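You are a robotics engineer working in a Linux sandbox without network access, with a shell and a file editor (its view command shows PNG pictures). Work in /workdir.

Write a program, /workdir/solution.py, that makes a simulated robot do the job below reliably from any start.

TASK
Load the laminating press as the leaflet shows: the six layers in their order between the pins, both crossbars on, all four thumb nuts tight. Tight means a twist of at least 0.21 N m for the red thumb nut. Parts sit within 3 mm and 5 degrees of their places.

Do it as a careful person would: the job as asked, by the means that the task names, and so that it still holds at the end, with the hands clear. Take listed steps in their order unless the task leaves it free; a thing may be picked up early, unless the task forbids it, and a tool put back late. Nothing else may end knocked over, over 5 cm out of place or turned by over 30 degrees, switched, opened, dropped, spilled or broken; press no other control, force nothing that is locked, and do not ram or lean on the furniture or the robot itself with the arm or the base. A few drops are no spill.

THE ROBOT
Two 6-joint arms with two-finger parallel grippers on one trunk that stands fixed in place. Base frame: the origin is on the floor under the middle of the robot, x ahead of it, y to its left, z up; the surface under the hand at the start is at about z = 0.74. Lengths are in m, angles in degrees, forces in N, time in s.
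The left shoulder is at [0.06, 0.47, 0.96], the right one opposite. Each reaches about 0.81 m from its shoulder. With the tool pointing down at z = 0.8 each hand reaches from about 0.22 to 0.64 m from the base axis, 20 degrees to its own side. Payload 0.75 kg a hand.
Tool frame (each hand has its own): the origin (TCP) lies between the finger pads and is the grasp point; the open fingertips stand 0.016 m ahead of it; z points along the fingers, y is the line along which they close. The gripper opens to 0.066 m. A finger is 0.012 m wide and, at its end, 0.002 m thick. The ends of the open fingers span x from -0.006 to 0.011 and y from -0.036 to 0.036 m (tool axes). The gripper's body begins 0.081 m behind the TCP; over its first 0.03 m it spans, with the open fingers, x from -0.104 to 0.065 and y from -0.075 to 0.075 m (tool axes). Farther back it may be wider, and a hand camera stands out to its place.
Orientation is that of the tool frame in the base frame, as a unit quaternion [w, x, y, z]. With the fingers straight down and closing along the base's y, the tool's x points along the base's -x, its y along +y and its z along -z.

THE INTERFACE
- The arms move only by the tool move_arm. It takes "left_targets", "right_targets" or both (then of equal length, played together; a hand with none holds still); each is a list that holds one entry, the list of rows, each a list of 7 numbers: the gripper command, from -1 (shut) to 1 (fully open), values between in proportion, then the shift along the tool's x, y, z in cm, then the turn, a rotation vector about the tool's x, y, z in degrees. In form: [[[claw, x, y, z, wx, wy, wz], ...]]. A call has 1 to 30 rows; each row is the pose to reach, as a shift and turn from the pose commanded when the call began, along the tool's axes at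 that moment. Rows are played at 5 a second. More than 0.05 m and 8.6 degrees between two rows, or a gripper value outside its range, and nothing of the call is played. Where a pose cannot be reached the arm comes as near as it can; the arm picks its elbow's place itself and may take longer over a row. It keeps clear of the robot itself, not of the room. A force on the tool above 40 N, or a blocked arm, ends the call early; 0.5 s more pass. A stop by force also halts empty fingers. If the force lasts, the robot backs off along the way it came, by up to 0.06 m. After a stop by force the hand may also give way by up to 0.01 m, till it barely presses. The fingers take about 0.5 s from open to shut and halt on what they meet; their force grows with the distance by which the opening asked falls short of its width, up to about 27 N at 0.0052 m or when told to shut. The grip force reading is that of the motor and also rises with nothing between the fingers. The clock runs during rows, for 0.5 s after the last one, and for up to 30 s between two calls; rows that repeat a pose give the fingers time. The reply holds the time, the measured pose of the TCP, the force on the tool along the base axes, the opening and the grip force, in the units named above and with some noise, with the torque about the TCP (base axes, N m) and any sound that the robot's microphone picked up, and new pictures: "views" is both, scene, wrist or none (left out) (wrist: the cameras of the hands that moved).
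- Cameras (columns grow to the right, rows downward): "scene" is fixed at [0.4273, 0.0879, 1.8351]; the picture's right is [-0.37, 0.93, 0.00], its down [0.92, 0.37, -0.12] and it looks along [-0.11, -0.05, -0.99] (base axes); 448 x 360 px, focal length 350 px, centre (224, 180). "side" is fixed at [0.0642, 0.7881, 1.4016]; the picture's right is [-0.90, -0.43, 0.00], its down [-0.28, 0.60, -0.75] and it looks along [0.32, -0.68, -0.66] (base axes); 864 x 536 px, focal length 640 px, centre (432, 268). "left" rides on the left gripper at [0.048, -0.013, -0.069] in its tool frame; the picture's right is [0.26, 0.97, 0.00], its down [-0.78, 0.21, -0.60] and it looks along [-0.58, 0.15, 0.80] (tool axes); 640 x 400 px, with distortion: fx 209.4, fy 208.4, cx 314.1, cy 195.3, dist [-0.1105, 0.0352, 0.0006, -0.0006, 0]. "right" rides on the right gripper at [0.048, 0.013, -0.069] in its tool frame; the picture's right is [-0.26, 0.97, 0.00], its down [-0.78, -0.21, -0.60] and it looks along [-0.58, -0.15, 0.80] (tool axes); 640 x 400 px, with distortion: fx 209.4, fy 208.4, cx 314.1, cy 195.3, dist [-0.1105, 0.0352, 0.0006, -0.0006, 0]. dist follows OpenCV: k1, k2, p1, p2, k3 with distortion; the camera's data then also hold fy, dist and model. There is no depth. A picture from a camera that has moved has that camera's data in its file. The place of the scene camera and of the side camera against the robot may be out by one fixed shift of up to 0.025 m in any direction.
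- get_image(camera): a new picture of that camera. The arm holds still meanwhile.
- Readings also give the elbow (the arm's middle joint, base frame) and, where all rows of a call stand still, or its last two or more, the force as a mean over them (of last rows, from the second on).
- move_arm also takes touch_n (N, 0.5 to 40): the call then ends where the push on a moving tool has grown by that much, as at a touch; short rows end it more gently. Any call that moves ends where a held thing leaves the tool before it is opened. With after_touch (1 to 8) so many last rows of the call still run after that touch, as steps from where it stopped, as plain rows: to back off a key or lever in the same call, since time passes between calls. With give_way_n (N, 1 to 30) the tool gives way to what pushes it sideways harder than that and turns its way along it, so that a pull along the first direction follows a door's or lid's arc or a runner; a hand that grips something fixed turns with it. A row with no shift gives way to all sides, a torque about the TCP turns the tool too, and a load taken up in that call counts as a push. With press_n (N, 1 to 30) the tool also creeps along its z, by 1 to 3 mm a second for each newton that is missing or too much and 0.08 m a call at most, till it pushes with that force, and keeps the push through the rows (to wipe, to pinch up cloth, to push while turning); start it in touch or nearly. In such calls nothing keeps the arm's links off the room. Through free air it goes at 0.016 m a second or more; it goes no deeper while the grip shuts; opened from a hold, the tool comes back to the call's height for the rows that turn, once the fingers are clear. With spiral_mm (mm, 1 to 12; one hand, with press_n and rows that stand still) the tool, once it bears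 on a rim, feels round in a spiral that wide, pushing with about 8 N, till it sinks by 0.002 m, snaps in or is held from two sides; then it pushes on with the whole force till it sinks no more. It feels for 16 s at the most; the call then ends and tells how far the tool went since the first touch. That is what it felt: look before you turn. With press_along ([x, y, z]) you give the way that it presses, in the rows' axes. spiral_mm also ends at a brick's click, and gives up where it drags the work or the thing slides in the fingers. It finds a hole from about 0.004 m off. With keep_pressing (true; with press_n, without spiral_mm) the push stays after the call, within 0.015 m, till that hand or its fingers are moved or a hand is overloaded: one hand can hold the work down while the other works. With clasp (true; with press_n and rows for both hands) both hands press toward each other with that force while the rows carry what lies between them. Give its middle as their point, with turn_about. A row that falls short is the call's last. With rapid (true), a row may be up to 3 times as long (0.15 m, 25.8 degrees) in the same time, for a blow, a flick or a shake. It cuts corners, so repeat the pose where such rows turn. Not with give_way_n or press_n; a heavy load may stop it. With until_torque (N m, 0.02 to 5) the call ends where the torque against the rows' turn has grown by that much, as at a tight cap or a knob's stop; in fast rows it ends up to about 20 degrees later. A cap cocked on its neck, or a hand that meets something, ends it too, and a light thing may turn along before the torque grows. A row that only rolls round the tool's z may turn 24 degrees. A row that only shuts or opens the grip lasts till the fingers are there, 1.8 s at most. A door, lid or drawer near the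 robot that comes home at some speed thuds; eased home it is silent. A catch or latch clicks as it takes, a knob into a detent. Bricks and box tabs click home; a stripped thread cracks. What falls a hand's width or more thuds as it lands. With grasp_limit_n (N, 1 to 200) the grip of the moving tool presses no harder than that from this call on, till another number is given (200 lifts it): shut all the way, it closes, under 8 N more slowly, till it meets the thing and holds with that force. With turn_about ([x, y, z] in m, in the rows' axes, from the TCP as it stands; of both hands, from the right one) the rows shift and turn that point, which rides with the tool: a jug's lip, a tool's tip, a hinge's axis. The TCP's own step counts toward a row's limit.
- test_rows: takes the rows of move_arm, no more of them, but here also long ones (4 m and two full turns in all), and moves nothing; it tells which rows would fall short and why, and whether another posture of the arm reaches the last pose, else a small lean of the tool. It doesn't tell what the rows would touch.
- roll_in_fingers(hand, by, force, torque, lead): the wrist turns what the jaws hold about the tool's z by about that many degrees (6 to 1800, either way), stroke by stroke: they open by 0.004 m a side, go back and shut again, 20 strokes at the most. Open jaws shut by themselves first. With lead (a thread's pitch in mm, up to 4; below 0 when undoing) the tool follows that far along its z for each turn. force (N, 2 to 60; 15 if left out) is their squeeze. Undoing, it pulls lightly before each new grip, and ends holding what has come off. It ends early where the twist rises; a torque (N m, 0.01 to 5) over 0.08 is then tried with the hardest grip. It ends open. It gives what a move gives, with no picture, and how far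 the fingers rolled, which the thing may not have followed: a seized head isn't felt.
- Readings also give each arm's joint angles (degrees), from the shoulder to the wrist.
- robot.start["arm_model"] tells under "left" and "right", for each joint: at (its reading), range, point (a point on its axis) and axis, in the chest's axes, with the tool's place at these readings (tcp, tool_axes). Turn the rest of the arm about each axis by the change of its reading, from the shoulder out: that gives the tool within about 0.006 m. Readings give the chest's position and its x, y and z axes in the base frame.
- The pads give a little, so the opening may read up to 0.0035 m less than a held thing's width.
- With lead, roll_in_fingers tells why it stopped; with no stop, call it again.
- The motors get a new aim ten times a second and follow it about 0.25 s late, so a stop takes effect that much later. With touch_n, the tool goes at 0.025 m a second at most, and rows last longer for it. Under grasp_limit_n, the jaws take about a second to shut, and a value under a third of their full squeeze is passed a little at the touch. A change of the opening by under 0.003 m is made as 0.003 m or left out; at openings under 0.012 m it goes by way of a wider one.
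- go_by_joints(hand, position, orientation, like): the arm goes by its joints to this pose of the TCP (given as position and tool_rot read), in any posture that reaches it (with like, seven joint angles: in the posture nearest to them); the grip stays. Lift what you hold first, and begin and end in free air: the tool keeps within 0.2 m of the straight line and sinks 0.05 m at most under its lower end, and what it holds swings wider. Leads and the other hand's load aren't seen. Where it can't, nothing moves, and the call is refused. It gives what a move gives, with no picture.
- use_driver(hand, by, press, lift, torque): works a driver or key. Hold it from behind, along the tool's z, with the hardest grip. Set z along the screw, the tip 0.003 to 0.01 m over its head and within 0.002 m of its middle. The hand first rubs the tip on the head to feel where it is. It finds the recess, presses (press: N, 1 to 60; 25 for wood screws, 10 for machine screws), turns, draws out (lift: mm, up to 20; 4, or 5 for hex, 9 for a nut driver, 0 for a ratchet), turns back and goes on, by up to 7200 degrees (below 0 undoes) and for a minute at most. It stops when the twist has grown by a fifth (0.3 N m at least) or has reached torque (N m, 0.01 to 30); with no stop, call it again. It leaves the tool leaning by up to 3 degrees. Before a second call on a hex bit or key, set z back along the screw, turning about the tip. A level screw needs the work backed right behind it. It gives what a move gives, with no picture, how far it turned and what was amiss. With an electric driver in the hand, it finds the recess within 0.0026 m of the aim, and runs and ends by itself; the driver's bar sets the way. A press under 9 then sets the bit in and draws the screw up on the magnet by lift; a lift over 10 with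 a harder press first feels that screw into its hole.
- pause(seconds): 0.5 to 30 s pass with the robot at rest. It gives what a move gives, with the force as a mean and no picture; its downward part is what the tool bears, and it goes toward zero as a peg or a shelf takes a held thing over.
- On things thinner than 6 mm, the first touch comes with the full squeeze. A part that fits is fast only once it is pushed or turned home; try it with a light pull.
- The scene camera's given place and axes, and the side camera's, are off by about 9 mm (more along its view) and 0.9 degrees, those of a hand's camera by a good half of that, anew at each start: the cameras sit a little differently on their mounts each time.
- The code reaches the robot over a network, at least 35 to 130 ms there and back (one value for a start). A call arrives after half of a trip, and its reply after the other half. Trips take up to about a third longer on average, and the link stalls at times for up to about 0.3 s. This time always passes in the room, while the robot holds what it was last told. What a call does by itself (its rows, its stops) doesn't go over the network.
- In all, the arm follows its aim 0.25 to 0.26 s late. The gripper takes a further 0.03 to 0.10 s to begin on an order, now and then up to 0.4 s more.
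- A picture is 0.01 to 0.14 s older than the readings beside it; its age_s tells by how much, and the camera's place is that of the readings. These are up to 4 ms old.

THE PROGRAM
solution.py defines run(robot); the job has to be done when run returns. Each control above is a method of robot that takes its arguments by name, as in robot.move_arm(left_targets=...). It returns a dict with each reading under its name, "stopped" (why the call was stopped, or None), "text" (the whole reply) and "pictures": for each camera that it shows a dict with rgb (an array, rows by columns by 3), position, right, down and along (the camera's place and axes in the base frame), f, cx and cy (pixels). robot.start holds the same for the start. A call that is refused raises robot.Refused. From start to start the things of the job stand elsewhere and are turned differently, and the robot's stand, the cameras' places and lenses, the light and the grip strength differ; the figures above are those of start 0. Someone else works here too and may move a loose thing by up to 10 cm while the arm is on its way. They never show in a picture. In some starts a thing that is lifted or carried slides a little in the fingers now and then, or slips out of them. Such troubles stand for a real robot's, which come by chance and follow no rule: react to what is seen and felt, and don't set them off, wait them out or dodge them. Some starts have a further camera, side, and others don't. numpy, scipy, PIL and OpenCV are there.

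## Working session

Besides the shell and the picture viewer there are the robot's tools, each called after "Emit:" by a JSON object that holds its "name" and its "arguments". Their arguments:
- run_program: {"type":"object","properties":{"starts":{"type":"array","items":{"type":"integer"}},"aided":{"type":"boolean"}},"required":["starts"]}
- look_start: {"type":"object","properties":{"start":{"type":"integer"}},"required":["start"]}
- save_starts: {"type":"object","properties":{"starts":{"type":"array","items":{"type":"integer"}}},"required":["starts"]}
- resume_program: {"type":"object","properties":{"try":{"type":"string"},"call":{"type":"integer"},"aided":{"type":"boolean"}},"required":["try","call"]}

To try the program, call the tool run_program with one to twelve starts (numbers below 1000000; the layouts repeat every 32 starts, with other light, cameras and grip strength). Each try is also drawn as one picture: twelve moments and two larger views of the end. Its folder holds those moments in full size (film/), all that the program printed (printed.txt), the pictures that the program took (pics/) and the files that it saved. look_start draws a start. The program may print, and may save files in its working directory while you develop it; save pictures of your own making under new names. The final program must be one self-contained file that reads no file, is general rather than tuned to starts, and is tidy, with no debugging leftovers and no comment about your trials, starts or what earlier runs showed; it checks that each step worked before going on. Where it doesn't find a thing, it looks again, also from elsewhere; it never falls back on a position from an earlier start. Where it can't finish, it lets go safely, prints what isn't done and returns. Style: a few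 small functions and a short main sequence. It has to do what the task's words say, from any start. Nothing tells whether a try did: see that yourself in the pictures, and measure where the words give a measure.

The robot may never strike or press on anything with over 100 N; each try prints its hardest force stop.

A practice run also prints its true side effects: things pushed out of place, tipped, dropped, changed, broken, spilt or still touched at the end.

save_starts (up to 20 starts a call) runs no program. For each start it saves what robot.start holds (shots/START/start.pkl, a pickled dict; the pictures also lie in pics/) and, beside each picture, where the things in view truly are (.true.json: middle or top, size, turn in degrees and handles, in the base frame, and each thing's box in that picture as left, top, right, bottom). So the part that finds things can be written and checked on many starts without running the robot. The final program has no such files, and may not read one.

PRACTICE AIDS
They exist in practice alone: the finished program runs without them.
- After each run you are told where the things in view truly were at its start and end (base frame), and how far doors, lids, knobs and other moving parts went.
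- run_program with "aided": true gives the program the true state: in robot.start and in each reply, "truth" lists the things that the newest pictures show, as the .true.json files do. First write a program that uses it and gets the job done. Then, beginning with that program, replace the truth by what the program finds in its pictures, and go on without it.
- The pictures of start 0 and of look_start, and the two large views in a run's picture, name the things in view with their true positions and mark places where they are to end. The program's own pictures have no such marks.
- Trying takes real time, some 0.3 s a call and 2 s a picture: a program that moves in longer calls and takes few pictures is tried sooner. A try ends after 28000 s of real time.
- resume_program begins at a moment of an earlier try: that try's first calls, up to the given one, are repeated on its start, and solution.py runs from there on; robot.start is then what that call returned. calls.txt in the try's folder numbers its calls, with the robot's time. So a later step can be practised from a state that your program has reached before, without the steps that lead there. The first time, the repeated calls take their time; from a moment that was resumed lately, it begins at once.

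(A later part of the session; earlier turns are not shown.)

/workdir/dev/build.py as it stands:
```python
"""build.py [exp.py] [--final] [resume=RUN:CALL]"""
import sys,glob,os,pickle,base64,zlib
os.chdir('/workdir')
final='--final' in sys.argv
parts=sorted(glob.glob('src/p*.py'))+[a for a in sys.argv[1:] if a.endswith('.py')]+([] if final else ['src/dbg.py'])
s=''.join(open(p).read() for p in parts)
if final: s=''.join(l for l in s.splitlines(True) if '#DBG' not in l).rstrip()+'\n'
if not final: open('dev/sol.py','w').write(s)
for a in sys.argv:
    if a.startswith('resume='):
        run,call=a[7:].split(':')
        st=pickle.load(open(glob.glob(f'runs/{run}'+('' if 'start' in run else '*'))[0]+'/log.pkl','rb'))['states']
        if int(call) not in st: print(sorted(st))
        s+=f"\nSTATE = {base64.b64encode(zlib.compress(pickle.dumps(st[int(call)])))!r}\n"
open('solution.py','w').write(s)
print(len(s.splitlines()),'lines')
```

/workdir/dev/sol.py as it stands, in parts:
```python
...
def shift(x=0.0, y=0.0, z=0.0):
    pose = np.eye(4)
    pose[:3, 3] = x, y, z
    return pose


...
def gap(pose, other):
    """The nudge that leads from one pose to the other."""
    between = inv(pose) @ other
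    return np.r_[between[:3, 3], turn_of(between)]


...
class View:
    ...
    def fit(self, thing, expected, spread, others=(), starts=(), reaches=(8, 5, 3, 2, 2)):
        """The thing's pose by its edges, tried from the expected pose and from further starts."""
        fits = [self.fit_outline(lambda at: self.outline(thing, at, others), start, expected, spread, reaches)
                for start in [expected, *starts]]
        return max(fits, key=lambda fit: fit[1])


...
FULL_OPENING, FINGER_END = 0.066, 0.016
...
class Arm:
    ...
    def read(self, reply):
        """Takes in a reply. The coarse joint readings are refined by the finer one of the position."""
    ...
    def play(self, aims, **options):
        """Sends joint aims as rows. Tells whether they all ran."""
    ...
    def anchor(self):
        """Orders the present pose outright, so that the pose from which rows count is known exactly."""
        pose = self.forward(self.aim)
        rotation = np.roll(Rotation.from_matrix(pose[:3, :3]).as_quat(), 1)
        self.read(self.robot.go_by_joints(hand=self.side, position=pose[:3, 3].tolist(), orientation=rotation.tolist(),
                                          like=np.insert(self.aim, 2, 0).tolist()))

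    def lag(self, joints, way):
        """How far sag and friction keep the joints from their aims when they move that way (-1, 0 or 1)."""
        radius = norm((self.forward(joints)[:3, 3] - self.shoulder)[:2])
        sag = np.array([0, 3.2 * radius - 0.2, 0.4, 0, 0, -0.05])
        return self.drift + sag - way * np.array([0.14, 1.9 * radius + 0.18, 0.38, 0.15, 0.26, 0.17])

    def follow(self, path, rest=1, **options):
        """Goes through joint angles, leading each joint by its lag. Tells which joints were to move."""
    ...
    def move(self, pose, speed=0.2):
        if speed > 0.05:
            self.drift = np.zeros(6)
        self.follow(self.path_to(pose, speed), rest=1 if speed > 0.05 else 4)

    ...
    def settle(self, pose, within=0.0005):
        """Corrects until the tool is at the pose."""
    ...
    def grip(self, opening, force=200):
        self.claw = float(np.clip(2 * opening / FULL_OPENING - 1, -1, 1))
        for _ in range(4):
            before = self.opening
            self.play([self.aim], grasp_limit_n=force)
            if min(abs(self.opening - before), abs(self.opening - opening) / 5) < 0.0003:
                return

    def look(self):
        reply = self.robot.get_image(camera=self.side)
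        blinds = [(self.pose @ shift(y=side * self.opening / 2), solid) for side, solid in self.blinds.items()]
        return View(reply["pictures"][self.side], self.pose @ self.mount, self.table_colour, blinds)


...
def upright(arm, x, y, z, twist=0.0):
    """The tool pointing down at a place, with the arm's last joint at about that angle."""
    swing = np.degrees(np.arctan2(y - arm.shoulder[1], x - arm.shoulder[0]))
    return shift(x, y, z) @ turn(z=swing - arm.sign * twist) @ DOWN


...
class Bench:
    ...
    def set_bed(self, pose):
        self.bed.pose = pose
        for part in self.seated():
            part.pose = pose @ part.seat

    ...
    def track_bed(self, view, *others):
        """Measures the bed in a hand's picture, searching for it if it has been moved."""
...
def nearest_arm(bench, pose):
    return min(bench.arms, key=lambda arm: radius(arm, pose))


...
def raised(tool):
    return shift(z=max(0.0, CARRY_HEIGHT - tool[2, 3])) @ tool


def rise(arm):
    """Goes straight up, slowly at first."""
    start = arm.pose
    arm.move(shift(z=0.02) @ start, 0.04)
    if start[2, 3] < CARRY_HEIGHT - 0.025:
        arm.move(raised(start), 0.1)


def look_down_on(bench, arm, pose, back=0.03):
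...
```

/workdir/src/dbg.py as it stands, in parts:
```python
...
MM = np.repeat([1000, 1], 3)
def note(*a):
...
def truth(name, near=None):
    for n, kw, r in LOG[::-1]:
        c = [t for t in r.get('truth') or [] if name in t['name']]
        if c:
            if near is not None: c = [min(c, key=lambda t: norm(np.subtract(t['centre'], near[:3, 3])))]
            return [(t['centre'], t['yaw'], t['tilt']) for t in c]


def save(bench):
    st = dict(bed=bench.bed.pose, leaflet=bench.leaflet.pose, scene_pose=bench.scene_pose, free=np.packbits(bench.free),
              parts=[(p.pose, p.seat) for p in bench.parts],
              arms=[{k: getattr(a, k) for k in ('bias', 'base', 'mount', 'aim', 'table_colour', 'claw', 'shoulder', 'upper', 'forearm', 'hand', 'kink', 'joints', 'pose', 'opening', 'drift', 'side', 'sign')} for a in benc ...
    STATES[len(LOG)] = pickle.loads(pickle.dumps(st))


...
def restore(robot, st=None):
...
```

```bash
cd /workdir
cat > dev/e7.py <<'EOF'


def roll(arm, to, step=20, **options):
    last = np.r_[arm.aim[:5], to]
    kept = arm.aim.copy()
    ok = arm.play(list(np.linspace(arm.aim, last, 2 + int(abs(to - arm.aim[5]) / step))[1:]) + [last], **options)
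    r = arm.reply
    note('ROLL', r['time_s'], to, ok, arm.joints[5], arm.joints - np.r_[kept[:5], to], arm.opening, r[arm.side + '_ft_torque'], r['stopped'])
    return ok


def run(robot):
    bench = restore(robot)
    nuts = [p for p in bench.parts if p.round]
    for nut in nuts[:2]:
        arm = nearest_arm(bench, nut.pose)
        bench.track_bed(look_down_on(bench, arm, bench.bed.pose))
        tool = upright(arm, *(nut.pose[:3, 3] + (0, 0, FINGER_END - 0.011)))
        arm.grip(0.044)
        arm.move(raised(tool))
        arm.move(shift(z=0.02) @ tool, 0.04)
        bench.track_bed(arm.look())
        tool = upright(arm, *(nut.pose[:3, 3] + (0, 0, FINGER_END - 0.013)))
        arm.move(tool, 0.03)
        arm.settle(tool, 0.0007)

        def see():
            view = arm.look()
            pose, share = view.fit(nut, nut.pose, (0.002, 0.002, 0.005, 1, 1, 0.01))
            note('nut', gap(nut.pose, pose) * MM, share, gap(tool, arm.pose) * MM, truth('nut', pose), truth('bed'))

        for k in range(8):
            roll(arm, -150 * arm.sign)
            arm.grip(0)
            ok = roll(arm, 0, 10, until_torque=0.1) and roll(arm, 150 * arm.sign, 10, until_torque=0.1)
            see()
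            if not ok:
                break
            arm.grip(0.044)
        arm.aim = arm.joints - arm.lag(arm.joints, 0)
        arm.anchor()
        for k in range(10):
            roll(arm, arm.aim[5] + 3 * arm.sign)
            see()
        arm.grip(0.044)
        rise(arm)
EOF
python3 dev/build.py dev/e7.py resume=014:553
```

```text
1311 lines
```

Emit:
{"name": "resume_program", "arguments": {"try": "014_start0", "call": 553, "aided": true}}

```text
start 0: the program ran to its end; ended at 1590 s after 181 calls; force stops 0; side effects: none; picture: runs/016_start0/film.png
truly, at the start (base frame, m): press bed middle [0.347, 0.044, 0.8], turned 9.0 degrees; cork pad middle [0.428, 0.392, 0.756], turned -82.0 degrees; green backing strip middle [0.273, -0.25, 0.755], turned -104.0 degrees; plywood core middle [0.292, 0.344, 0.763], turned 150.0 degrees; white laminate strip middle [0.27, 0.37, 0.755], turned -82.0 degrees; cork pad middle [0.433, -0.29, 0.756], turned -104.0 degrees; black caul middle [0.285, -0.252, 0.765], turned 102.0 degrees; beech crossbar middle [0.528, 0.132, 0.749], turned -86.0 degrees; beech crossbar middle [0.538, -0.037, 0.749], turned -88.0 degrees; red thumb nut middle [0.595, 0.295, 0.749], turned 92.0 degrees; red thumb nut middle [0.494, 0.248, 0.749], turned 86.0 degrees; red thumb nut middle [0.451, -0.089, 0.749], turned -55.0 degrees; red thumb nut middle [0.561, -0.246, 0.749], turned -83.0 degrees; batten rest middle [0.349, 0.381, 0.747], turned -82.0 degrees; batten rest middle [0.355, -0.271, 0.747], turned -104.0 degrees; leaflet middle [0.671, 0.011, 0.873], turned -90.0 degrees
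truly, at the end (base frame, m): press bed middle [0.341, 0.016, 0.8], turned 4.0 degrees; cork pad middle [0.341, 0.016, 0.772], turned 4.0 degrees; green backing strip middle [0.342, 0.016, 0.776], turned -175.0 degrees; plywood core middle [0.341, 0.016, 0.784], turned -176.0 degrees; white laminate strip middle [0.342, 0.016, 0.793], turned 4.0 degrees; cork pad middle [0.341, 0.016, 0.796], turned -176.0 degrees; black caul middle [0.341, 0.016, 0.808], turned 4.0 degrees; beech crossbar middle [0.287, 0.012, 0.827], turned -85.0 degrees; beech crossbar middle [0.395, 0.02, 0.827], turned -85.0 degrees; red thumb nut middle [0.392, 0.07, 0.843], turned -87.0 degrees; red thumb nut middle [0.282, 0.062, 0.851], turned -112.0 degrees; red thumb nut middle [0.29, -0.038, 0.843], turned -128.0 degrees; red thumb nut middle [0.4, -0.03, 0.851], turned -99.0 degrees; batten rest middle [0.355, -0.271, 0.747], turned -104.0 degrees; leaflet middle [0.671, 0.011, 0.873], turned -90.0 degrees
```

```bash
cd /workdir && cat runs/016*/trace.txt | cut -c1-320
```

```text
3 v0:   bed [-0.0202 -0.0215 0.0853 -0.0458 0.0925 0.015] 0.9341
7 v1:   bed [-0.52 0.43 -0.21 -0.31 0.16 -0.33] 0.9742
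9 v1: ROLL 1246 150 True 149.6 [0.0267 0.67 0.0945 -0.098 0.0141 -0.40] 0.0441 [0.17, 0.07, 0.01] None
12 v1: ROLL 1253 0 True 0.3 [-0.0111 0.71 0.11 0.0879 -0.0889 0.30] 0.0296 [0.13, -0.12, 0.08] None
13 v1: ROLL 1257 -150 True -149.2 [-0.0066 0.73 0.14 -0.0107 -0.17 0.80] 0.0296 [0.33, 0.09, 0.06] None
14 v2: nut [-0.88 0.24 0.83 -0.25 0.13 0.] 0.9297 [-0.11 -0.45 4.61 0.21 -0.0949 148.17] [([0.395, 0.068, 0.85], -164.0, 0)] [([0.342, 0.015, 0.8], 3.0, 0)]
16 v2: ROLL 1262 150 True 149.4 [0.0103 0.77 0.14 -0.0043 0.0528 -0.60] 0.0437 [0.21, 0.12, -0.06] None
19 v2: ROLL 1270 0 True 0.1 [-0.0315 0.77 0.20 -0.0195 -0.38 0.10] 0.0308 [0.39, -0.04, 0.07] None
20 v2: ROLL 1275 -150 True -149.6 [0.0732 0.84 0.20 -0.0177 0.0351 0.40] 0.0308 [-0.08, 0.03, 0.06] None
21 v3: nut [-0.97 0.72 -0.59 -0.18 -0.11 0.] 0.8292 [1.11 -1.13 5.86 0.68 0.0611 148.65] [([0.394, 0.069, 0.849], -103.0, 0)] [([0.342, 0.016, 0.8], 3.0, 0)]
23 v3: ROLL 1280 150 True 149.4 [0.0819 0.87 0.30 -0.0146 0.0233 -0.60] 0.0437 [0.12, 0.06, -0.04] None
26 v3: ROLL 1289 0 True 0.6 [0.0055 0.89 0.31 -0.11 -0.38 0.60] 0.0289 [0.06, -0.07, 0.01] None
27 v3: ROLL 1293 -150 True -149.5 [0.0621 0.93 0.35 -0.0224 0.0334 0.50] 0.0285 [0.27, 0.23, 0.07] None
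28 v4: nut [-0.46 1.29 -1.43 -0.0485 0.21 0.] 0.7848 [2.04 -0.98 7.48 0.99 0.17 148.54] [([0.394, 0.069, 0.848], -40.0, 0)] [([0.342, 0.016, 0.8], 3.0, 0)]
30 v4: ROLL 1298 150 True 149.5 [0.0989 0.94 0.45 -0.0088 -0.27 -0.50] 0.0437 [0.21, 0.12, -0.04] None
33 v4: ROLL 1305 0 True 0.5 [0.0524 1.18 0.11 -0.0885 0.13 0.50] 0.0304 [0.22, 0.14, 0.08] None
34 v4: ROLL 1309 -150 True -149.6 [0.024 1.19 0.14 -0.0993 0.0428 0.40] 0.0304 [0.32, 0.04, 0.01] None
35 v5: nut [-0.49 1.75 -2.66 0.0367 0.21 0.] 0.8402 [1.45 -0.39 8.79 1.03 0.28 148.63] [([0.394, 0.069, 0.847], 20.0, 0)] [([0.342, 0.016, 0.8], 4.0, 0)]
37 v5: ROLL 1315 150 True 150 [-0.0088 1.17 0.22 -0.0112 -0.0664 0.] 0.0445 [0.09, 0.05, -0.05] None
40 v5: ROLL 1321 0 True 0.3 [0.0031 1.20 0.21 -0.0068 0.0098 0.30] 0.0304 [0.19, 0.09, 0.06] None
41 v5: ROLL 1325 -150 True -149.6 [0.0034 1.22 0.23 -0.21 -0.18 0.40] 0.0296 [0.38, 0.12, 0.05] None
42 v6: nut [-0.36 2.84 -3.67 -0.088 0.26 0.] 0.8309 [1.18 0.15 9.57 0.86 0.37 148.64] [([0.393, 0.07, 0.846], 87.0, 0)] [([0.342, 0.017, 0.8], 4.0, 0)]
44 v6: ROLL 1330 150 True 149.3 [-0.057 1.21 0.32 0.11 -0.19 -0.70] 0.0437 [0.08, -0.03, -0.05] None
47 v6: ROLL 1339 0 True 0 [0.029 1.28 0.31 -0.0972 0.0229 0.] 0.0293 [0.34, 0.03, 0.02] None
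48 v6: ROLL 1343 -150 True -149.7 [-0.0089 1.26 0.37 -0.11 -0.20 0.30] 0.0289 [0.28, 0.02, 0.07] None
49 v7: nut [-0.58 2.66 -4.84 -0.36 0.079 -0.] 0.844 [1.88 -0.0395 10.60 1.10 0.32 148.70] [([0.393, 0.07, 0.845], 145.0, 0)] [([0.342, 0.017, 0.8], 4.0, 0)]
51 v7: ROLL 1348 150 True 149.7 [-0.0368 1.26 0.38 0.0787 -0.0909 -0.30] 0.0441 [0.09, 0.06, -0.02] None
54 v7: ROLL 1358 0 True 0.3 [0.0109 1.28 0.38 -0.10 -0.10 0.30] 0.0308 [0.16, 0.21, 0.02] None
55 v7: ROLL 1362 -150 True -149.5 [0.0111 1.28 0.41 -0.10 -0.18 0.50] 0.0308 [-0.05, 0.0, 0.12] None
56 v8: nut [-0.37 2.72 -5.66 -0.29 0.041 0.] 0.8343 [2.22 -0.24 10.99 1.21 0.34 148.51] [([0.393, 0.07, 0.844], -155.0, 0)] [([0.342, 0.017, 0.8], 4.0, 0)]
58 v8: ROLL 1367 150 True 149.7 [0.11 1.24 0.41 -0.0045 -0.16 -0.30] 0.0437 [0.05, 0.15, -0.01] None
61 v8: ROLL 1376 0 True 0.4 [0.0305 1.23 0.52 -0.0968 0.11 0.40] 0.0289 [0.08, -0.17, 0.12] None
62 v8: ROLL 1380 -150 True -149.5 [0.0287 1.22 0.54 -0.30 -0.47 0.50] 0.0289 [0.15, -0.05, 0.07] None
63 v9: nut [0.38 1.47 -3.68 -0.23 -0.22 0.0001] 0.4037 [1.76 0.23 11.09 0.85 0.49 148.59] [([0.393, 0.071, 0.843], -87.0, 0)] [([0.341, 0.017, 0.8], 4.0, 0)]
66 v9: ROLL 1383 -152.9 True -153.1 [0.0066 1.47 0.30 0.0024 0.20 -0.15] 0.0437 [0.16, 0.13, 0.01] None
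67 v10: nut [-0.17 2.82 -5.53 -0.31 -0.0223 0.0001] 0.6254 [2.47 1.38 10.50 1.31 0.32 151.93] [([0.393, 0.071, 0.843], -88.0, 0)] [([0.341, 0.017, 0.8], 4.0, 0)]
68 v10: ROLL 1385 -155.9 True -155.8 [0.006 1.46 0.32 0.0021 0.11 0.15] 0.0437 [0.22, 0.15, 0.0] None
69 v11: nut [-0.42 3.46 -6.78 0.12 -0.0797 0.] 0.8398 [2.24 1.38 10.53 1.23 0.26 154.63] [([0.393, 0.071, 0.843], -88.0, 0)] [([0.341, 0.017, 0.8], 4.0, 0)]
70 v11: ROLL 1386 -158.9 True -158.9 [0.0051 1.46 0.31 0.0018 0.10 0.05] 0.0437 [0.16, 0.11, 0.01] None
71 v12: nut [-0.28 3.39 -6.50 -0.0547 -0.11 -0.] 0.9092 [2.16 1.39 10.51 1.23 0.23 157.73] [([0.393, 0.071, 0.843], -88.0, 0)] [([0.341, 0.017, 0.8], 4.0, 0)]
72 v12: ROLL 1387 -161.9 True -161.9 [-0.0016 1.46 0.32 -0.0007 0.0149 0.05] 0.0437 [0.26, 0.13, 0.06] None
73 v13: nut [-0.32 3.34 -6.50 -0.13 -0.32 -0.] 0.781 [1.89 1.45 10.52 1.13 0.18 160.73] [([0.393, 0.071, 0.843], -88.0, 0)] [([0.341, 0.017, 0.8], 4.0, 0)]
74 v13: ROLL 1388 -164.9 True -164.8 [-0.0107 1.45 0.38 -0.0039 -0.21 0.15] 0.0437 [-0.11, -0.08, 0.03] None
75 v14: nut [-0.28 3.44 -6.66 -0.0876 -0.15 0.] 0.8495 [1.41 1.53 10.79 0.91 0.12 163.62] [([0.393, 0.071, 0.843], -88.0, 0)] [([0.341, 0.017, 0.8], 4.0, 0)]
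76 v14: ROLL 1390 -167.9 True -167.9 [-0.0153 1.46 0.37 -0.0055 -0.12 0.05] 0.0437 [-0.25, -0.16, 0.03] None
77 v15: nut [-0.26 3.52 -6.65 -0.12 0.0868 -0.] 0.8166 [1.69 1.59 10.77 1.05 0.11 166.71] [([0.393, 0.071, 0.843], -88.0, 0)] [([0.341, 0.017, 0.8], 4.0, 0)]
78 v15: ROLL 1391 -170.9 True -170.8 [-0.0122 1.48 0.31 -0.0046 0.0951 0.15] 0.0437 [-0.22, -0.15, 0.07] None
79 v16: nut [-0.32 3.41 -6.77 -0.10 0.083 -0.] 0.8846 [2.15 1.57 10.66 1.33 0.12 169.61] [([0.393, 0.071, 0.843], -88.0, 0)] [([0.341, 0.017, 0.8], 4.0, 0)]
80 v16: ROLL 1392 -173.9 True -173.8 [-0.0189 1.48 0.32 -0.0072 0.0058 0.15] 0.0437 [0.25, 0.14, 0.04] None
81 v17: nut [-0.33 3.44 -6.89 -0.0244 -0.21 -0.] 0.8672 [1.88 1.63 10.67 1.23 0.0749 172.61] [([0.393, 0.071, 0.843], -88.0, 0)] [([0.341, 0.017, 0.8], 4.0, 0)]
82 v17: ROLL 1393 -176.9 True -175.1 [0.29 1.47 0.32 -0.40 0.0148 1.85] 0.0437 [-0.11, 0.0, 0.03] None
83 v18: nut [-0.39 3.77 -7.25 -0.10 0.0737 -0.] 0.932 [1.95 0.11 10.59 1.19 0.64 174.34] [([0.393, 0.071, 0.843], -88.0, 0)] [([0.341, 0.017, 0.8], 4.0, 0)]
84 v18: ROLL 1394 -179.9 True -175.2 [0.53 1.46 0.33 -0.73 0.0246 4.75] 0.0437 [-0.09, 0.0, 0.07] None
85 v19: nut [-0.31 3.84 -7.25 0.0684 -0.31 0.] 0.8661 [2.06 -0.99 10.59 1.18 1.11 174.78] [([0.393, 0.071, 0.843], -88.0, 0)] [([0.341, 0.017, 0.8], 4.0, 0)]
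95 v20:   bed [-0.92 1.56 0.24 0.0369 0.15 1.51] 0.9189
99 v21:   bed [-0.41 0.70 0.0726 0.0708 0.34 0.0846] 0.844
102 v21: ROLL 1437 -150 True -149.6 [0.0105 1.35 0.46 -0.0962 0.0612 0.40] 0.0437 [0.15, -0.05, -0.03] None
105 v21: ROLL 1446 0 True -0.3 [0.0156 1.42 0.41 -0.0941 -0.0627 -0.30] 0.0293 [0.4, -0.01, 0.09] None
106 v21: ROLL 1450 150 True 149.5 [-0.0196 1.43 0.43 0.0926 -0.0517 -0.50] 0.0293 [-0.11, 0.23, 0.06] None
107 v22: nut [-0.0167 1.50 -1.05 -0.11 0.11 -0.] 0.9709 [0.94 0.0598 -0.0315 0.54 0.034 146.97] [([0.29, -0.037, 0.85], 164.0, 0)] [([0.341, 0.017, 0.8], 4.0, 0)]
109 v22: ROLL 1455 -150 True -149.7 [0.0119 1.42 0.44 0.0044 -0.24 0.30] 0.0441 [0.17, -0.11, -0.04] None
112 v22: ROLL 1462 0 True -0.2 [-0.0046 1.45 0.43 -0.0018 0.0353 -0.20] 0.0308 [0.26, 0.19, -0.02] None
113 v22: ROLL 1467 150 True 149.9 [-0.0183 1.44 0.49 -0.0069 -0.18 -0.1] 0.0308 [-0.09, 0.3, 0.01] None
114 v23: nut [-0.33 2.00 -2.16 -0.0178 0.18 0.] 0.8724 [0.83 -0.24 0.40 0.50 -0.10 147.33] [([0.29, -0.038, 0.849], -136.0, 0)] [([0.341, 0.016, 0.8], 4.0, 0)]
116 v23: ROLL 1473 -150 True -150.1 [-0.0742 1.46 0.42 0.0097 0.023 -0.1] 0.0441 [-0.28, 0.05, -0.02] None
119 v23: ROLL 1481 0 True -0.6 [-0.0498 1.49 0.46 0.0814 0.0109 -0.60] 0.0293 [-0.15, 0.32, 0.07] None
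120 v23: ROLL 1486 150 True 149.8 [-0.014 1.50 0.48 -0.11 -0.18 -0.20] 0.0289 [-0.13, 0.29, 0.02] None
121 v24: nut [-0.42 2.06 -3.03 0.12 0.15 0.] 0.8454 [0.85 -0.53 0.80 0.59 -0.21 147.19] [([0.29, -0.038, 0.848], -70.0, 0)] [([0.341, 0.016, 0.8], 4.0, 0)]
123 v24: ROLL 1490 -150 True -150.1 [0.0073 1.50 0.22 0.0027 0.16 -0.1] 0.0441 [-0.25, 0.04, 0.02] None
126 v24: ROLL 1498 0 True -0.6 [-0.12 1.50 0.30 0.0936 0.34 -0.60] 0.03 [-0.05, 0.28, 0.09] None
127 v24: ROLL 1502 150 True 149.9 [-0.0115 1.49 0.32 -0.0044 0.0591 -0.1] 0.0296 [0.27, 0.13, 0.02] None
128 v25: nut [-0.53 1.96 -4.22 -0.0367 0.0837 -0.] 0.8826 [0.85 -0.18 0.0504 0.67 -0.0636 147.32] [([0.29, -0.038, 0.847], -13.0, 0)] [([0.341, 0.016, 0.8], 4.0, 0)]
130 v25: ROLL 1508 -150 True -149.7 [0.002 1.51 0.32 0.0007 -0.25 0.30] 0.0437 [-0.03, 0.05, -0.03] None
133 v25: ROLL 1516 0 True -0.3 [-0.0989 1.49 0.43 0.10 0.16 -0.30] 0.0308 [0.25, 0.15, 0.06] None
134 v25: ROLL 1520 150 True 149.7 [-0.0529 1.50 0.45 0.08 -0.13 -0.30] 0.0308 [-0.08, 0.21, 0.05] None
135 v26: nut [-0.36 1.83 -5.07 -0.16 0.15 0.] 0.8237 [0.90 -0.26 0.74 0.58 0.0251 147.20] [([0.29, -0.038, 0.846], 48.0, 0)] [([0.341, 0.016, 0.8], 4.0, 0)]
137 v26: ROLL 1525 -150 True -149.5 [-0.0238 1.48 0.32 -0.31 0.0622 0.50] 0.0441 [-0.02, 0.0, 0.0] None
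140 v26: ROLL 1533 0 True -0.5 [-0.11 1.49 0.41 0.20 0.35 -0.50] 0.0289 [-0.26, 0.41, 0.01] None
141 v26: ROLL 1538 150 True 149.7 [-0.0332 1.48 0.42 -0.0125 -0.14 -0.30] 0.0289 [-0.12, 0.19, 0.04] None
142 v27: nut [-0.85 -0.18 0.38 0.0428 0.25 0.] 0.5257 [0.67 -0.38 0.39 0.52 -0.10 147.14] [([0.29, -0.038, 0.845], 112.0, 0)] [([0.341, 0.016, 0.8], 4.0, 0)]
144 v27: ROLL 1543 -150 True -149.8 [0. 1.49 0.22 0. 0.16 0.20] 0.0437 [-0.24, 0.09, 0.05] None
147 v27: ROLL 1549 0 True -0.4 [-0.0724 1.43 0.39 0.0105 0.32 -0.40] 0.03 [0.25, 0.09, 0.07] None
148 v27: ROLL 1553 150 True 149.7 [0.0329 1.44 0.42 -0.0253 -0.0635 -0.30] 0.03 [-0.08, 0.37, 0.01] None
149 v28: nut [-0.79 -0.45 0.14 -0.0166 0.26 -0.] 0.4201 [0.87 0.13 0.0255 0.56 -0.11 147.07] [([0.29, -0.038, 0.844], 170.0, 0)] [([0.341, 0.016, 0.8], 4.0, 0)]
151 v28: ROLL 1558 -150 True -149.8 [0.0541 1.44 0.22 -0.0174 0.34 0.20] 0.0441 [-0.29, 0.07, 0.01] None
154 v28: ROLL 1567 0 True -0.3 [-0.0614 1.45 0.33 0.0767 0.24 -0.30] 0.0308 [-0.04, 0.29, 0.08] None
155 v28: ROLL 1571 150 True 149.8 [-0.0493 1.43 0.40 0.0814 0.0268 -0.20] 0.0308 [-0.35, 0.44, 0.08] None
156 v29: nut [-0.89 -0.97 1.76 -0.23 -0.0898 -0.] 0.3709 [1.08 -0.24 -0.0759 0.63 0.0376 147.29] [([0.29, -0.038, 0.843], -128.0, 0)] [([0.341, 0.016, 0.8], 4.0, 0)]
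159 v29: ROLL 1574 152.9 True 152.7 [-0.0107 1.36 0.41 -0.10 -0.0566 -0.22] 0.0437 [0.1, 0.01, 0.0] None
160 v30: nut [-0.98 -0.50 -0.77 0.0384 0.42 -0.] 0.487 [1.15 -0.84 -0.13 0.68 -0.0687 150.20] [([0.29, -0.038, 0.843], -128.0, 0)] [([0.341, 0.016, 0.8], 4.0, 0)]
161 v30: ROLL 1576 155.9 True 155.6 [-0.0044 1.35 0.43 -0.10 0.0534 -0.32] 0.0437 [-0.22, 0.02, 0.04] None
162 v31: nut [-1.41 -0.48 0.0307 0.21 0.52 -0.] 0.5 [1.59 -0.81 -0.11 0.85 -0.0574 153.10] [([0.29, -0.038, 0.843], -128.0, 0)] [([0.341, 0.016, 0.8], 4.0, 0)]
163 v31: ROLL 1577 158.9 True 158.6 [0.0068 1.35 0.42 -0.0975 0.0505 -0.32] 0.0437 [0.24, -0.16, 0.02] None
164 v32: nut [-0.24 0.49 0.15 -0.17 0.24 -0.] 0.3266 [1.58 -0.70 -0.11 0.85 -0.0762 156.09] [([0.29, -0.038, 0.843], -128.0, 0)] [([0.341, 0.016, 0.8], 4.0, 0)]
165 v32: ROLL 1578 161.9 True 161.5 [0.0073 1.36 0.43 -0.0973 -0.0432 -0.42] 0.0437 [0.26, -0.17, -0.01] None
166 v33: nut [-0.86 1.18 -0.77 -0.11 -0.0025 0.] 0.3438 [1.32 -0.67 -0.0175 0.75 -0.11 158.99] [([0.29, -0.038, 0.843], -128.0, 0)] [([0.341, 0.016, 0.8], 4.0, 0)]
167 v33: ROLL 1579 164.9 True 165 [0.0264 1.36 0.43 -0.23 -0.044 0.078] 0.0437 [-0.08, 0.18, -0.01] None
168 v34: nut [0.029 2.48 -2.61 -0.26 -0.0534 0.] 0.4512 [1.29 -0.93 -0.0219 0.77 -0.31 162.42] [([0.29, -0.038, 0.843], -128.0, 0)] [([0.341, 0.016, 0.8], 4.0, 0)]
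169 v34: ROLL 1581 167.9 True 167.9 [0.0285 1.36 0.43 -0.027 -0.0429 -0.022] 0.0437 [0.02, 0.08, 0.0] None
170 v35: nut [-0.85 1.09 -0.58 0.0519 0.14 0.] 0.3302 [1.35 -0.27 -0.0153 0.76 -0.0633 165.39] [([0.29, -0.038, 0.843], -128.0, 0)] [([0.341, 0.016, 0.8], 4.0, 0)]
171 v35: ROLL 1582 170.9 True 170.9 [0.0264 1.36 0.43 -0.23 -0.044 -0.022] 0.0437 [-0.12, 0.17, 0.01] None
172 v36: nut [-0.0019 2.45 -2.44 -0.19 -0.0955 0.] 0.4663 [1.29 -0.93 -0.0219 0.77 -0.36 168.32] [([0.29, -0.038, 0.843], -128.0, 0)] [([0.341, 0.016, 0.8], 4.0, 0)]
173 v36: ROLL 1583 173.9 True 173.6 [0.046 1.36 0.44 0.0795 -0.039 -0.32] 0.0437 [-0.15, 0.0, 0.05] None
174 v37: nut [-0.37 1.30 -3.42 -0.0165 0.0056 0.] 0.4339 [1.42 0.22 -0.0055 0.79 0.0439 171.12] [([0.29, -0.038, 0.843], -128.0, 0)] [([0.341, 0.016, 0.8], 4.0, 0)]
175 v37: ROLL 1584 176.9 True 175 [-0.26 1.38 0.41 0.48 -0.17 -1.92] 0.0437 [0.16, -0.14, 0.06] None
176 v38: nut [-0.16 2.14 -2.18 -0.29 -0.25 -0.] 0.4439 [0.79 -1.04 0.0348 0.59 0.59 172.97] [([0.29, -0.038, 0.843], -128.0, 0)] [([0.341, 0.016, 0.8], 4.0, 0)]
177 v38: ROLL 1585 179.9 True 175.2 [-0.62 1.38 0.42 0.89 -0.16 -4.72] 0.0437 [0.0, -0.01, 0.03] None
178 v39: nut [-0.51 1.93 -1.76 -0.35 -0.17 0.] 0.4554 [0.68 -2.81 0.0426 0.60 1.18 173.69] [([0.29, -0.038, 0.843], -128.0, 0)] [([0.341, 0.016, 0.8], 4.0, 0)]
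181 v39: cpu 2.011
```

```bash
cd /workdir
cat > dev/e7.py <<'EOF'


def roll(arm, to, step=20, say=False, **options):
    last = np.r_[arm.aim[:5], to]
    kept = arm.aim.copy()
    ok = arm.play(list(np.linspace(arm.aim, last, 2 + int(abs(to - arm.aim[5]) / step))[1:]) + [last] * 2, **options)
    r = arm.reply
    if say or not ok: note('ROLL', r['time_s'], to, ok, arm.joints[5], arm.joints - np.r_[kept[:5], to], arm.opening, r[arm.side + '_ft_torque'], r['stopped'])
    return ok


def approach(bench, nut, twist):
    arm = nearest_arm(bench, nut.pose)
    bench.track_bed(look_down_on(bench, arm, bench.bed.pose))
    tool = lambda: upright(arm, *(nut.pose[:3, 3] + (0, 0, FINGER_END - 0.011)), twist)
    arm.grip(0.044)
    arm.move(raised(tool()))
    arm.move(shift(z=0.02) @ tool(), 0.04)
    bench.track_bed(arm.look())
    arm.move(tool(), 0.03)
    arm.settle(tool(), 0.0007)
    arm.follow([arm.joints])
    return arm, tool()


def see(arm, nut, tool):
    view = arm.look()
    pose, share = view.fit(nut, nut.pose, (0.002, 0.002, 0.005, 1, 1, 0.01))
    note('nut', gap(nut.pose, pose) * MM, share, gap(tool, arm.pose) * MM, truth('nut', pose), truth('bed'), truth('bar', pose))


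def run(robot):
    bench = restore(robot)
    nuts = [p for p in bench.parts if p.round]
    for nut in nuts:
        arm, tool = approach(bench, nut, 0)
        for k in range(6):
            roll(arm, -150 * arm.sign)
            arm.grip(0)
            ok = roll(arm, 150 * arm.sign, 20, until_torque=0.15)
            nut.seat = shift(z=-0.00125 * 300 / 360) @ nut.seat
            bench.set_bed(bench.bed.pose)
            see(arm, nut, tool)
            arm.grip(0.044)
        rise(arm)
    save(bench)
EOF
python3 dev/build.py dev/e7.py resume=014:553
```

```text
1311 lines
```

Emit:
{"name": "resume_program", "arguments": {"try": "014_start0", "call": 553, "aided": true}}

```text
start 0: the program ran to its end; ended at 1666 s after 210 calls; force stops 0; side effects: none; picture: runs/017_start0/film.png
truly, at the start (base frame, m): press bed middle [0.347, 0.044, 0.8], turned 9.0 degrees; cork pad middle [0.428, 0.392, 0.756], turned -82.0 degrees; green backing strip middle [0.273, -0.25, 0.755], turned -104.0 degrees; plywood core middle [0.292, 0.344, 0.763], turned 150.0 degrees; white laminate strip middle [0.27, 0.37, 0.755], turned -82.0 degrees; cork pad middle [0.433, -0.29, 0.756], turned -104.0 degrees; black caul middle [0.285, -0.252, 0.765], turned 102.0 degrees; beech crossbar middle [0.528, 0.132, 0.749], turned -86.0 degrees; beech crossbar middle [0.538, -0.037, 0.749], turned -88.0 degrees; red thumb nut middle [0.595, 0.295, 0.749], turned 92.0 degrees; red thumb nut middle [0.494, 0.248, 0.749], turned 86.0 degrees; red thumb nut middle [0.451, -0.089, 0.749], turned -55.0 degrees; red thumb nut middle [0.561, -0.246, 0.749], turned -83.0 degrees; batten rest middle [0.349, 0.381, 0.747], turned -82.0 degrees; batten rest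 middle [0.355, -0.271, 0.747], turned -104.0 degrees; leaflet middle [0.671, 0.011, 0.873], turned -90.0 degrees
truly, at the end (base frame, m): press bed middle [0.341, 0.017, 0.8], turned 3.0 degrees; cork pad middle [0.341, 0.017, 0.772], turned 3.0 degrees; green backing strip middle [0.342, 0.017, 0.776], turned -177.0 degrees; plywood core middle [0.341, 0.017, 0.784], turned -177.0 degrees; white laminate strip middle [0.342, 0.018, 0.793], turned 3.0 degrees; cork pad middle [0.341, 0.017, 0.796], turned -178.0 degrees; black caul middle [0.341, 0.017, 0.808], turned 2.0 degrees; beech crossbar middle [0.287, 0.014, 0.826], turned -87.0 degrees; beech crossbar middle [0.396, 0.019, 0.826], turned -88.0 degrees; red thumb nut middle [0.394, 0.07, 0.845], turned 146.0 degrees; red thumb nut middle [0.284, 0.064, 0.845], turned -99.0 degrees; red thumb nut middle [0.289, -0.036, 0.845], turned 114.0 degrees; red thumb nut middle [0.399, -0.03, 0.845], turned -81.0 degrees; leaflet middle [0.671, 0.011, 0.873], turned -90.0 degrees; batten rest middle [0.355, -0.271, 0.747], turned -104.0 degrees; batten rest middle [0.349, 0.381, 0.747], turned -82.0 degrees
```

```bash
cd /workdir && cat runs/017*/trace.txt | cut -c1-320; tail -2 runs/017*/calls.txt | cut -c1-200
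```

```text
3 v0:   bed [-0.13 0.0579 0.0433 -0.0685 0.0584 -0.0009] 0.9305
7 v1:   bed [-0.43 0.51 0.28 -0.41 0.23 -0.46] 0.9573
14 v2: nut [-1.00 0.41 1.28 -0.17 -0.0819 0.] 0.9126 [0.53 -0.98 1.65 0.0949 0.14 148.46] [([0.395, 0.069, 0.85], -161.0, 0)] [([0.342, 0.016, 0.8], 3.0, 0)] [([0.397, 0.018, 0.825], -87.0, 0)]
20 v3: nut [-0.74 1.32 0.87 0.0426 -0.0203 0.] 0.9076 [0.71 -0.23 2.50 0.19 0.0388 148.72] [([0.394, 0.069, 0.849], -100.0, 0)] [([0.342, 0.016, 0.8], 3.0, 0)] [([0.397, 0.019, 0.825], -87.0, 0)]
26 v4: nut [-0.94 1.18 1.51 -0.0211 -0.11 0.] 0.8528 [1.20 -0.89 2.92 0.34 0.22 148.95] [([0.394, 0.069, 0.848], -39.0, 0)] [([0.342, 0.016, 0.8], 3.0, 0)] [([0.397, 0.019, 0.826], -87.0, 0)]
32 v5: nut [-0.42 2.88 1.37 0.14 -0.0167 0.] 0.7904 [1.24 0.75 2.70 0.38 0.50 148.61] [([0.393, 0.071, 0.847], 22.0, 0)] [([0.342, 0.017, 0.8], 4.0, 0)] [([0.396, 0.02, 0.826], -87.0, 0)]
38 v6: nut [-0.0618 3.30 0.75 0.45 0.0825 -0.] 0.8203 [0.72 1.29 3.12 0.17 0.30 148.68] [([0.394, 0.071, 0.846], 87.0, 0)] [([0.342, 0.018, 0.8], 4.0, 0)] [([0.396, 0.021, 0.826], -87.0, 0)]
44 v7: nut [0.35 3.21 0.52 0.23 0.0394 -0.] 0.8764 [1.41 1.73 3.77 0.38 0.50 148.60] [([0.394, 0.071, 0.845], 147.0, 0)] [([0.343, 0.018, 0.8], 4.0, 0)] [([0.397, 0.021, 0.826], -87.0, 0)]
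54 v8:   bed [0.44 2.10 0.40 -0.0051 0.17 1.33] 0.8804
58 v9:   bed [-0.38 0.60 0.14 -0.0438 0.32 0.0974] 0.8412
66 v10: nut [0.26 1.02 -0.23 -0.24 -0.11 0.] 0.9141 [-0.51 1.30 -0.11 -0.26 0.12 147.20] [([0.291, -0.036, 0.85], 167.0, 0)] [([0.343, 0.018, 0.8], 4.0, 0)] [([0.288, 0.013, 0.826], -86.0, 0)]
72 v11: nut [-0.0348 1.52 -0.11 -0.32 -0.21 -0.] 0.9285 [-0.12 0.67 0.69 -0.11 0.16 146.88] [([0.291, -0.036, 0.849], -133.0, 0)] [([0.343, 0.018, 0.8], 4.0, 0)] [([0.288, 0.013, 0.826], -86.0, 0)]
78 v12: nut [-0.93 1.85 -0.19 -0.0788 -0.11 0.] 0.9228 [-0.22 -0.42 1.46 -0.0547 0.0497 147.33] [([0.292, -0.037, 0.848], -70.0, 0)] [([0.343, 0.017, 0.8], 4.0, 0)] [([0.289, 0.012, 0.826], -86.0, 0)]
84 v13: nut [-0.80 2.42 -0.22 -0.0904 0.0516 -0.] 0.8779 [0.76 -0.38 2.12 0.25 0.0802 147.50] [([0.292, -0.038, 0.847], -10.0, 0)] [([0.343, 0.016, 0.8], 4.0, 0)] [([0.289, 0.011, 0.826], -86.0, 0)]
90 v14: nut [-1.06 3.14 -0.24 0.12 0.0091 -0.] 0.8058 [0.60 -0.74 2.54 0.16 0.0844 147.36] [([0.292, -0.038, 0.846], 57.0, 0)] [([0.343, 0.016, 0.8], 4.0, 0)] [([0.288, 0.011, 0.826], -86.0, 0)]
96 v15: nut [-0.57 2.64 -0.29 -0.0276 -0.0471 -0.] 0.8331 [1.44 -0.43 2.86 0.48 0.13 147.10] [([0.291, -0.038, 0.845], 116.0, 0)] [([0.342, 0.016, 0.8], 4.0, 0)] [([0.288, 0.011, 0.826], -86.0, 0)]
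105 v16:   bed [0.35 -2.01 0.12 -0.0758 0.0691 0.23] 0.9347
109 v17:   bed [-0.0936 0.30 0.66 0.31 0.10 0.17] 0.8674
116 v18: nut [0.60 -1.16 -0.45 0.0524 0.0367 0.] 0.9235 [-0.0003 1.29 1.16 -0.16 0.051 149.45] [([0.284, 0.063, 0.85], -51.0, 0)] [([0.342, 0.017, 0.8], 4.0, 0)] [([0.288, 0.012, 0.826], -86.0, 0)]
122 v19: nut [1.11 -0.60 -0.73 0.06 0.0498 0.] 0.9469 [-0.48 1.11 1.33 -0.38 0.24 149.73] [([0.284, 0.063, 0.849], 10.0, 0)] [([0.342, 0.017, 0.8], 4.0, 0)] [([0.288, 0.012, 0.826], -86.0, 0)]
128 v20: nut [0.62 -1.53 -0.17 -0.027 0.0475 0.] 0.859 [0.22 1.47 1.84 -0.10 0.30 149.67] [([0.285, 0.063, 0.848], 73.0, 0)] [([0.343, 0.017, 0.8], 4.0, 0)] [([0.288, 0.013, 0.826], -86.0, 0)]
134 v21: nut [0.52 -1.65 -0.23 -0.20 -0.12 -0.] 0.814 [0.27 2.06 2.36 -0.17 0.42 149.49] [([0.285, 0.064, 0.847], 133.0, 0)] [([0.343, 0.017, 0.8], 4.0, 0)] [([0.288, 0.013, 0.826], -86.0, 0)]
140 v22: nut [0.27 -2.11 0.11 -0.15 -0.0089 0.] 0.818 [0.41 2.33 2.69 -0.11 0.46 149.57] [([0.285, 0.064, 0.847], -166.0, 0)] [([0.343, 0.018, 0.8], 3.0, 0)] [([0.289, 0.013, 0.826], -87.0, 0)]
146 v23: nut [1.46 -2.67 0.0621 -0.0973 -0.0118 -0.] 0.8286 [0.43 2.33 2.77 -0.10 0.46 149.57] [([0.284, 0.065, 0.845], -98.0, 0)] [([0.342, 0.018, 0.8], 3.0, 0)] [([0.288, 0.014, 0.826], -87.0, 0)]
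156 v24:   bed [-0.31 2.02 0.0649 0.17 0.0996 -0.71] 0.8681
160 v25:   bed [-0.24 0.40 -0.36 -0.0504 -0.10 -0.23] 0.9328
177 v26: nut [0.23 -0.94 0.75 0.14 0.039 -0.] 0.9376 [0.28 -0.42 1.52 0.0505 0.18 147.72] [([0.4, -0.028, 0.85], -35.0, 0)] [([0.342, 0.018, 0.8], 3.0, 0)] [([0.396, 0.021, 0.826], -87.0, 0)]
183 v27: nut [0.19 -1.37 0.21 -0.20 -0.34 0.] 0.9745 [0.53 -0.35 2.61 0.13 0.21 147.61] [([0.4, -0.029, 0.849], 25.0, 0)] [([0.342, 0.018, 0.8], 3.0, 0)] [([0.396, 0.02, 0.826], -87.0, 0)]
189 v28: nut [0.20 -1.94 0.32 -0.27 -0.0648 0.] 0.8669 [-0.43 0.24 2.00 -0.29 0.25 147.91] [([0.399, -0.029, 0.848], 89.0, 0)] [([0.342, 0.018, 0.8], 3.0, 0)] [([0.396, 0.02, 0.826], -87.0, 0)]
195 v29: nut [-0.0437 -1.89 0.42 -0.30 0.008 0.] 0.8832 [0.84 -0.15 2.61 0.18 0.23 147.59] [([0.399, -0.029, 0.847], 150.0, 0)] [([0.342, 0.018, 0.8], 3.0, 0)] [([0.396, 0.02, 0.826], -87.0, 0)]
201 v30: nut [0.0119 -2.16 0.19 -0.12 -0.21 0.] 0.9054 [1.24 -0.55 3.10 0.31 0.24 147.92] [([0.399, -0.029, 0.846], -150.0, 0)] [([0.342, 0.018, 0.8], 3.0, 0)] [([0.396, 0.02, 0.826], -87.0, 0)]
207 v31: nut [-0.28 -3.26 0.39 -0.0608 0.17 -0.] 0.8103 [0.98 -0.049 3.03 0.28 0.0922 147.52] [([0.399, -0.03, 0.845], -81.0, 0)] [([0.341, 0.017, 0.8], 3.0, 0)] [([0.396, 0.019, 0.826], -88.0, 0)]
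210 v31: cpu 2.404
762 1665.0 s move_arm
763 1666.3 s move_arm
```

```bash
cd /workdir && python3 - <<'EOF'
s=open('dev/e7.py').read()
s=s[:s.index('def run(robot)')]+'''def run(robot):
    bench = restore(robot)
    nuts = [p for p in bench.parts if p.round]
    for nut in nuts[:2]:
        arm, tool = approach(bench, nut, 0)
        done = False
        for k in range(4):
            roll(arm, -150 * arm.sign)
            arm.grip(0)
            for a in range(-135, 151, 15):
                roll(arm, a * arm.sign, 8, say=True)
                if arm.reply[arm.side + '_ft_torque'][2] > 0.15: see(arm, nut, tool)
                if arm.reply[arm.side + '_ft_torque'][2] > 0.45:
                    done = True
                    break
            see(arm, nut, tool)
            arm.grip(0.044)
            if done: break
        rise(arm)
    save(bench)
'''
open('dev/e8.py','w').write(s)
EOF
python3 dev/build.py dev/e8.py resume=017:210
```

```text
1316 lines
```

Emit:
{"name": "resume_program", "arguments": {"try": "017_start0", "call": 763, "aided": true}}

```text
start 0: the program ran to its end; ended at 1890 s after 149 calls; force stops 0; side effects: none; picture: runs/018_start0/film.png
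truly, at the start (base frame, m): press bed middle [0.347, 0.044, 0.8], turned 9.0 degrees; cork pad middle [0.428, 0.392, 0.756], turned -82.0 degrees; green backing strip middle [0.273, -0.25, 0.755], turned -104.0 degrees; plywood core middle [0.292, 0.344, 0.763], turned 150.0 degrees; white laminate strip middle [0.27, 0.37, 0.755], turned -82.0 degrees; cork pad middle [0.433, -0.29, 0.756], turned -104.0 degrees; black caul middle [0.285, -0.252, 0.765], turned 102.0 degrees; beech crossbar middle [0.528, 0.132, 0.749], turned -86.0 degrees; beech crossbar middle [0.538, -0.037, 0.749], turned -88.0 degrees; red thumb nut middle [0.595, 0.295, 0.749], turned 92.0 degrees; red thumb nut middle [0.494, 0.248, 0.749], turned 86.0 degrees; red thumb nut middle [0.451, -0.089, 0.749], turned -55.0 degrees; red thumb nut middle [0.561, -0.246, 0.749], turned -83.0 degrees; batten rest middle [0.349, 0.381, 0.747], turned -82.0 degrees; batten rest middle [0.355, -0.271, 0.747], turned -104.0 degrees; leaflet middle [0.671, 0.011, 0.873], turned -90.0 degrees
truly, at the end (base frame, m): press bed middle [0.34, 0.013, 0.8], turned 3.0 degrees; cork pad middle [0.339, 0.013, 0.772], turned 4.0 degrees; green backing strip middle [0.341, 0.013, 0.776], turned -176.0 degrees; plywood core middle [0.34, 0.013, 0.784], turned -177.0 degrees; white laminate strip middle [0.34, 0.013, 0.793], turned 3.0 degrees; cork pad middle [0.34, 0.013, 0.796], turned -177.0 degrees; black caul middle [0.34, 0.013, 0.808], turned 3.0 degrees; beech crossbar middle [0.286, 0.008, 0.826], turned -86.0 degrees; beech crossbar middle [0.394, 0.015, 0.826], turned -86.0 degrees; red thumb nut middle [0.392, 0.066, 0.843], turned -65.0 degrees; red thumb nut middle [0.282, 0.059, 0.845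], turned -98.0 degrees; red thumb nut middle [0.288, -0.041, 0.843], turned -54.0 degrees; red thumb nut middle [0.398, -0.034, 0.845], turned -80.0 degrees; batten rest middle [0.355, -0.271, 0.747], turned -104.0 degrees; leaflet middle [0.671, 0.011, 0.873], turned -90.0 degrees; batten rest middle [0.349, 0.381, 0.747], turned -82.0 degrees
```

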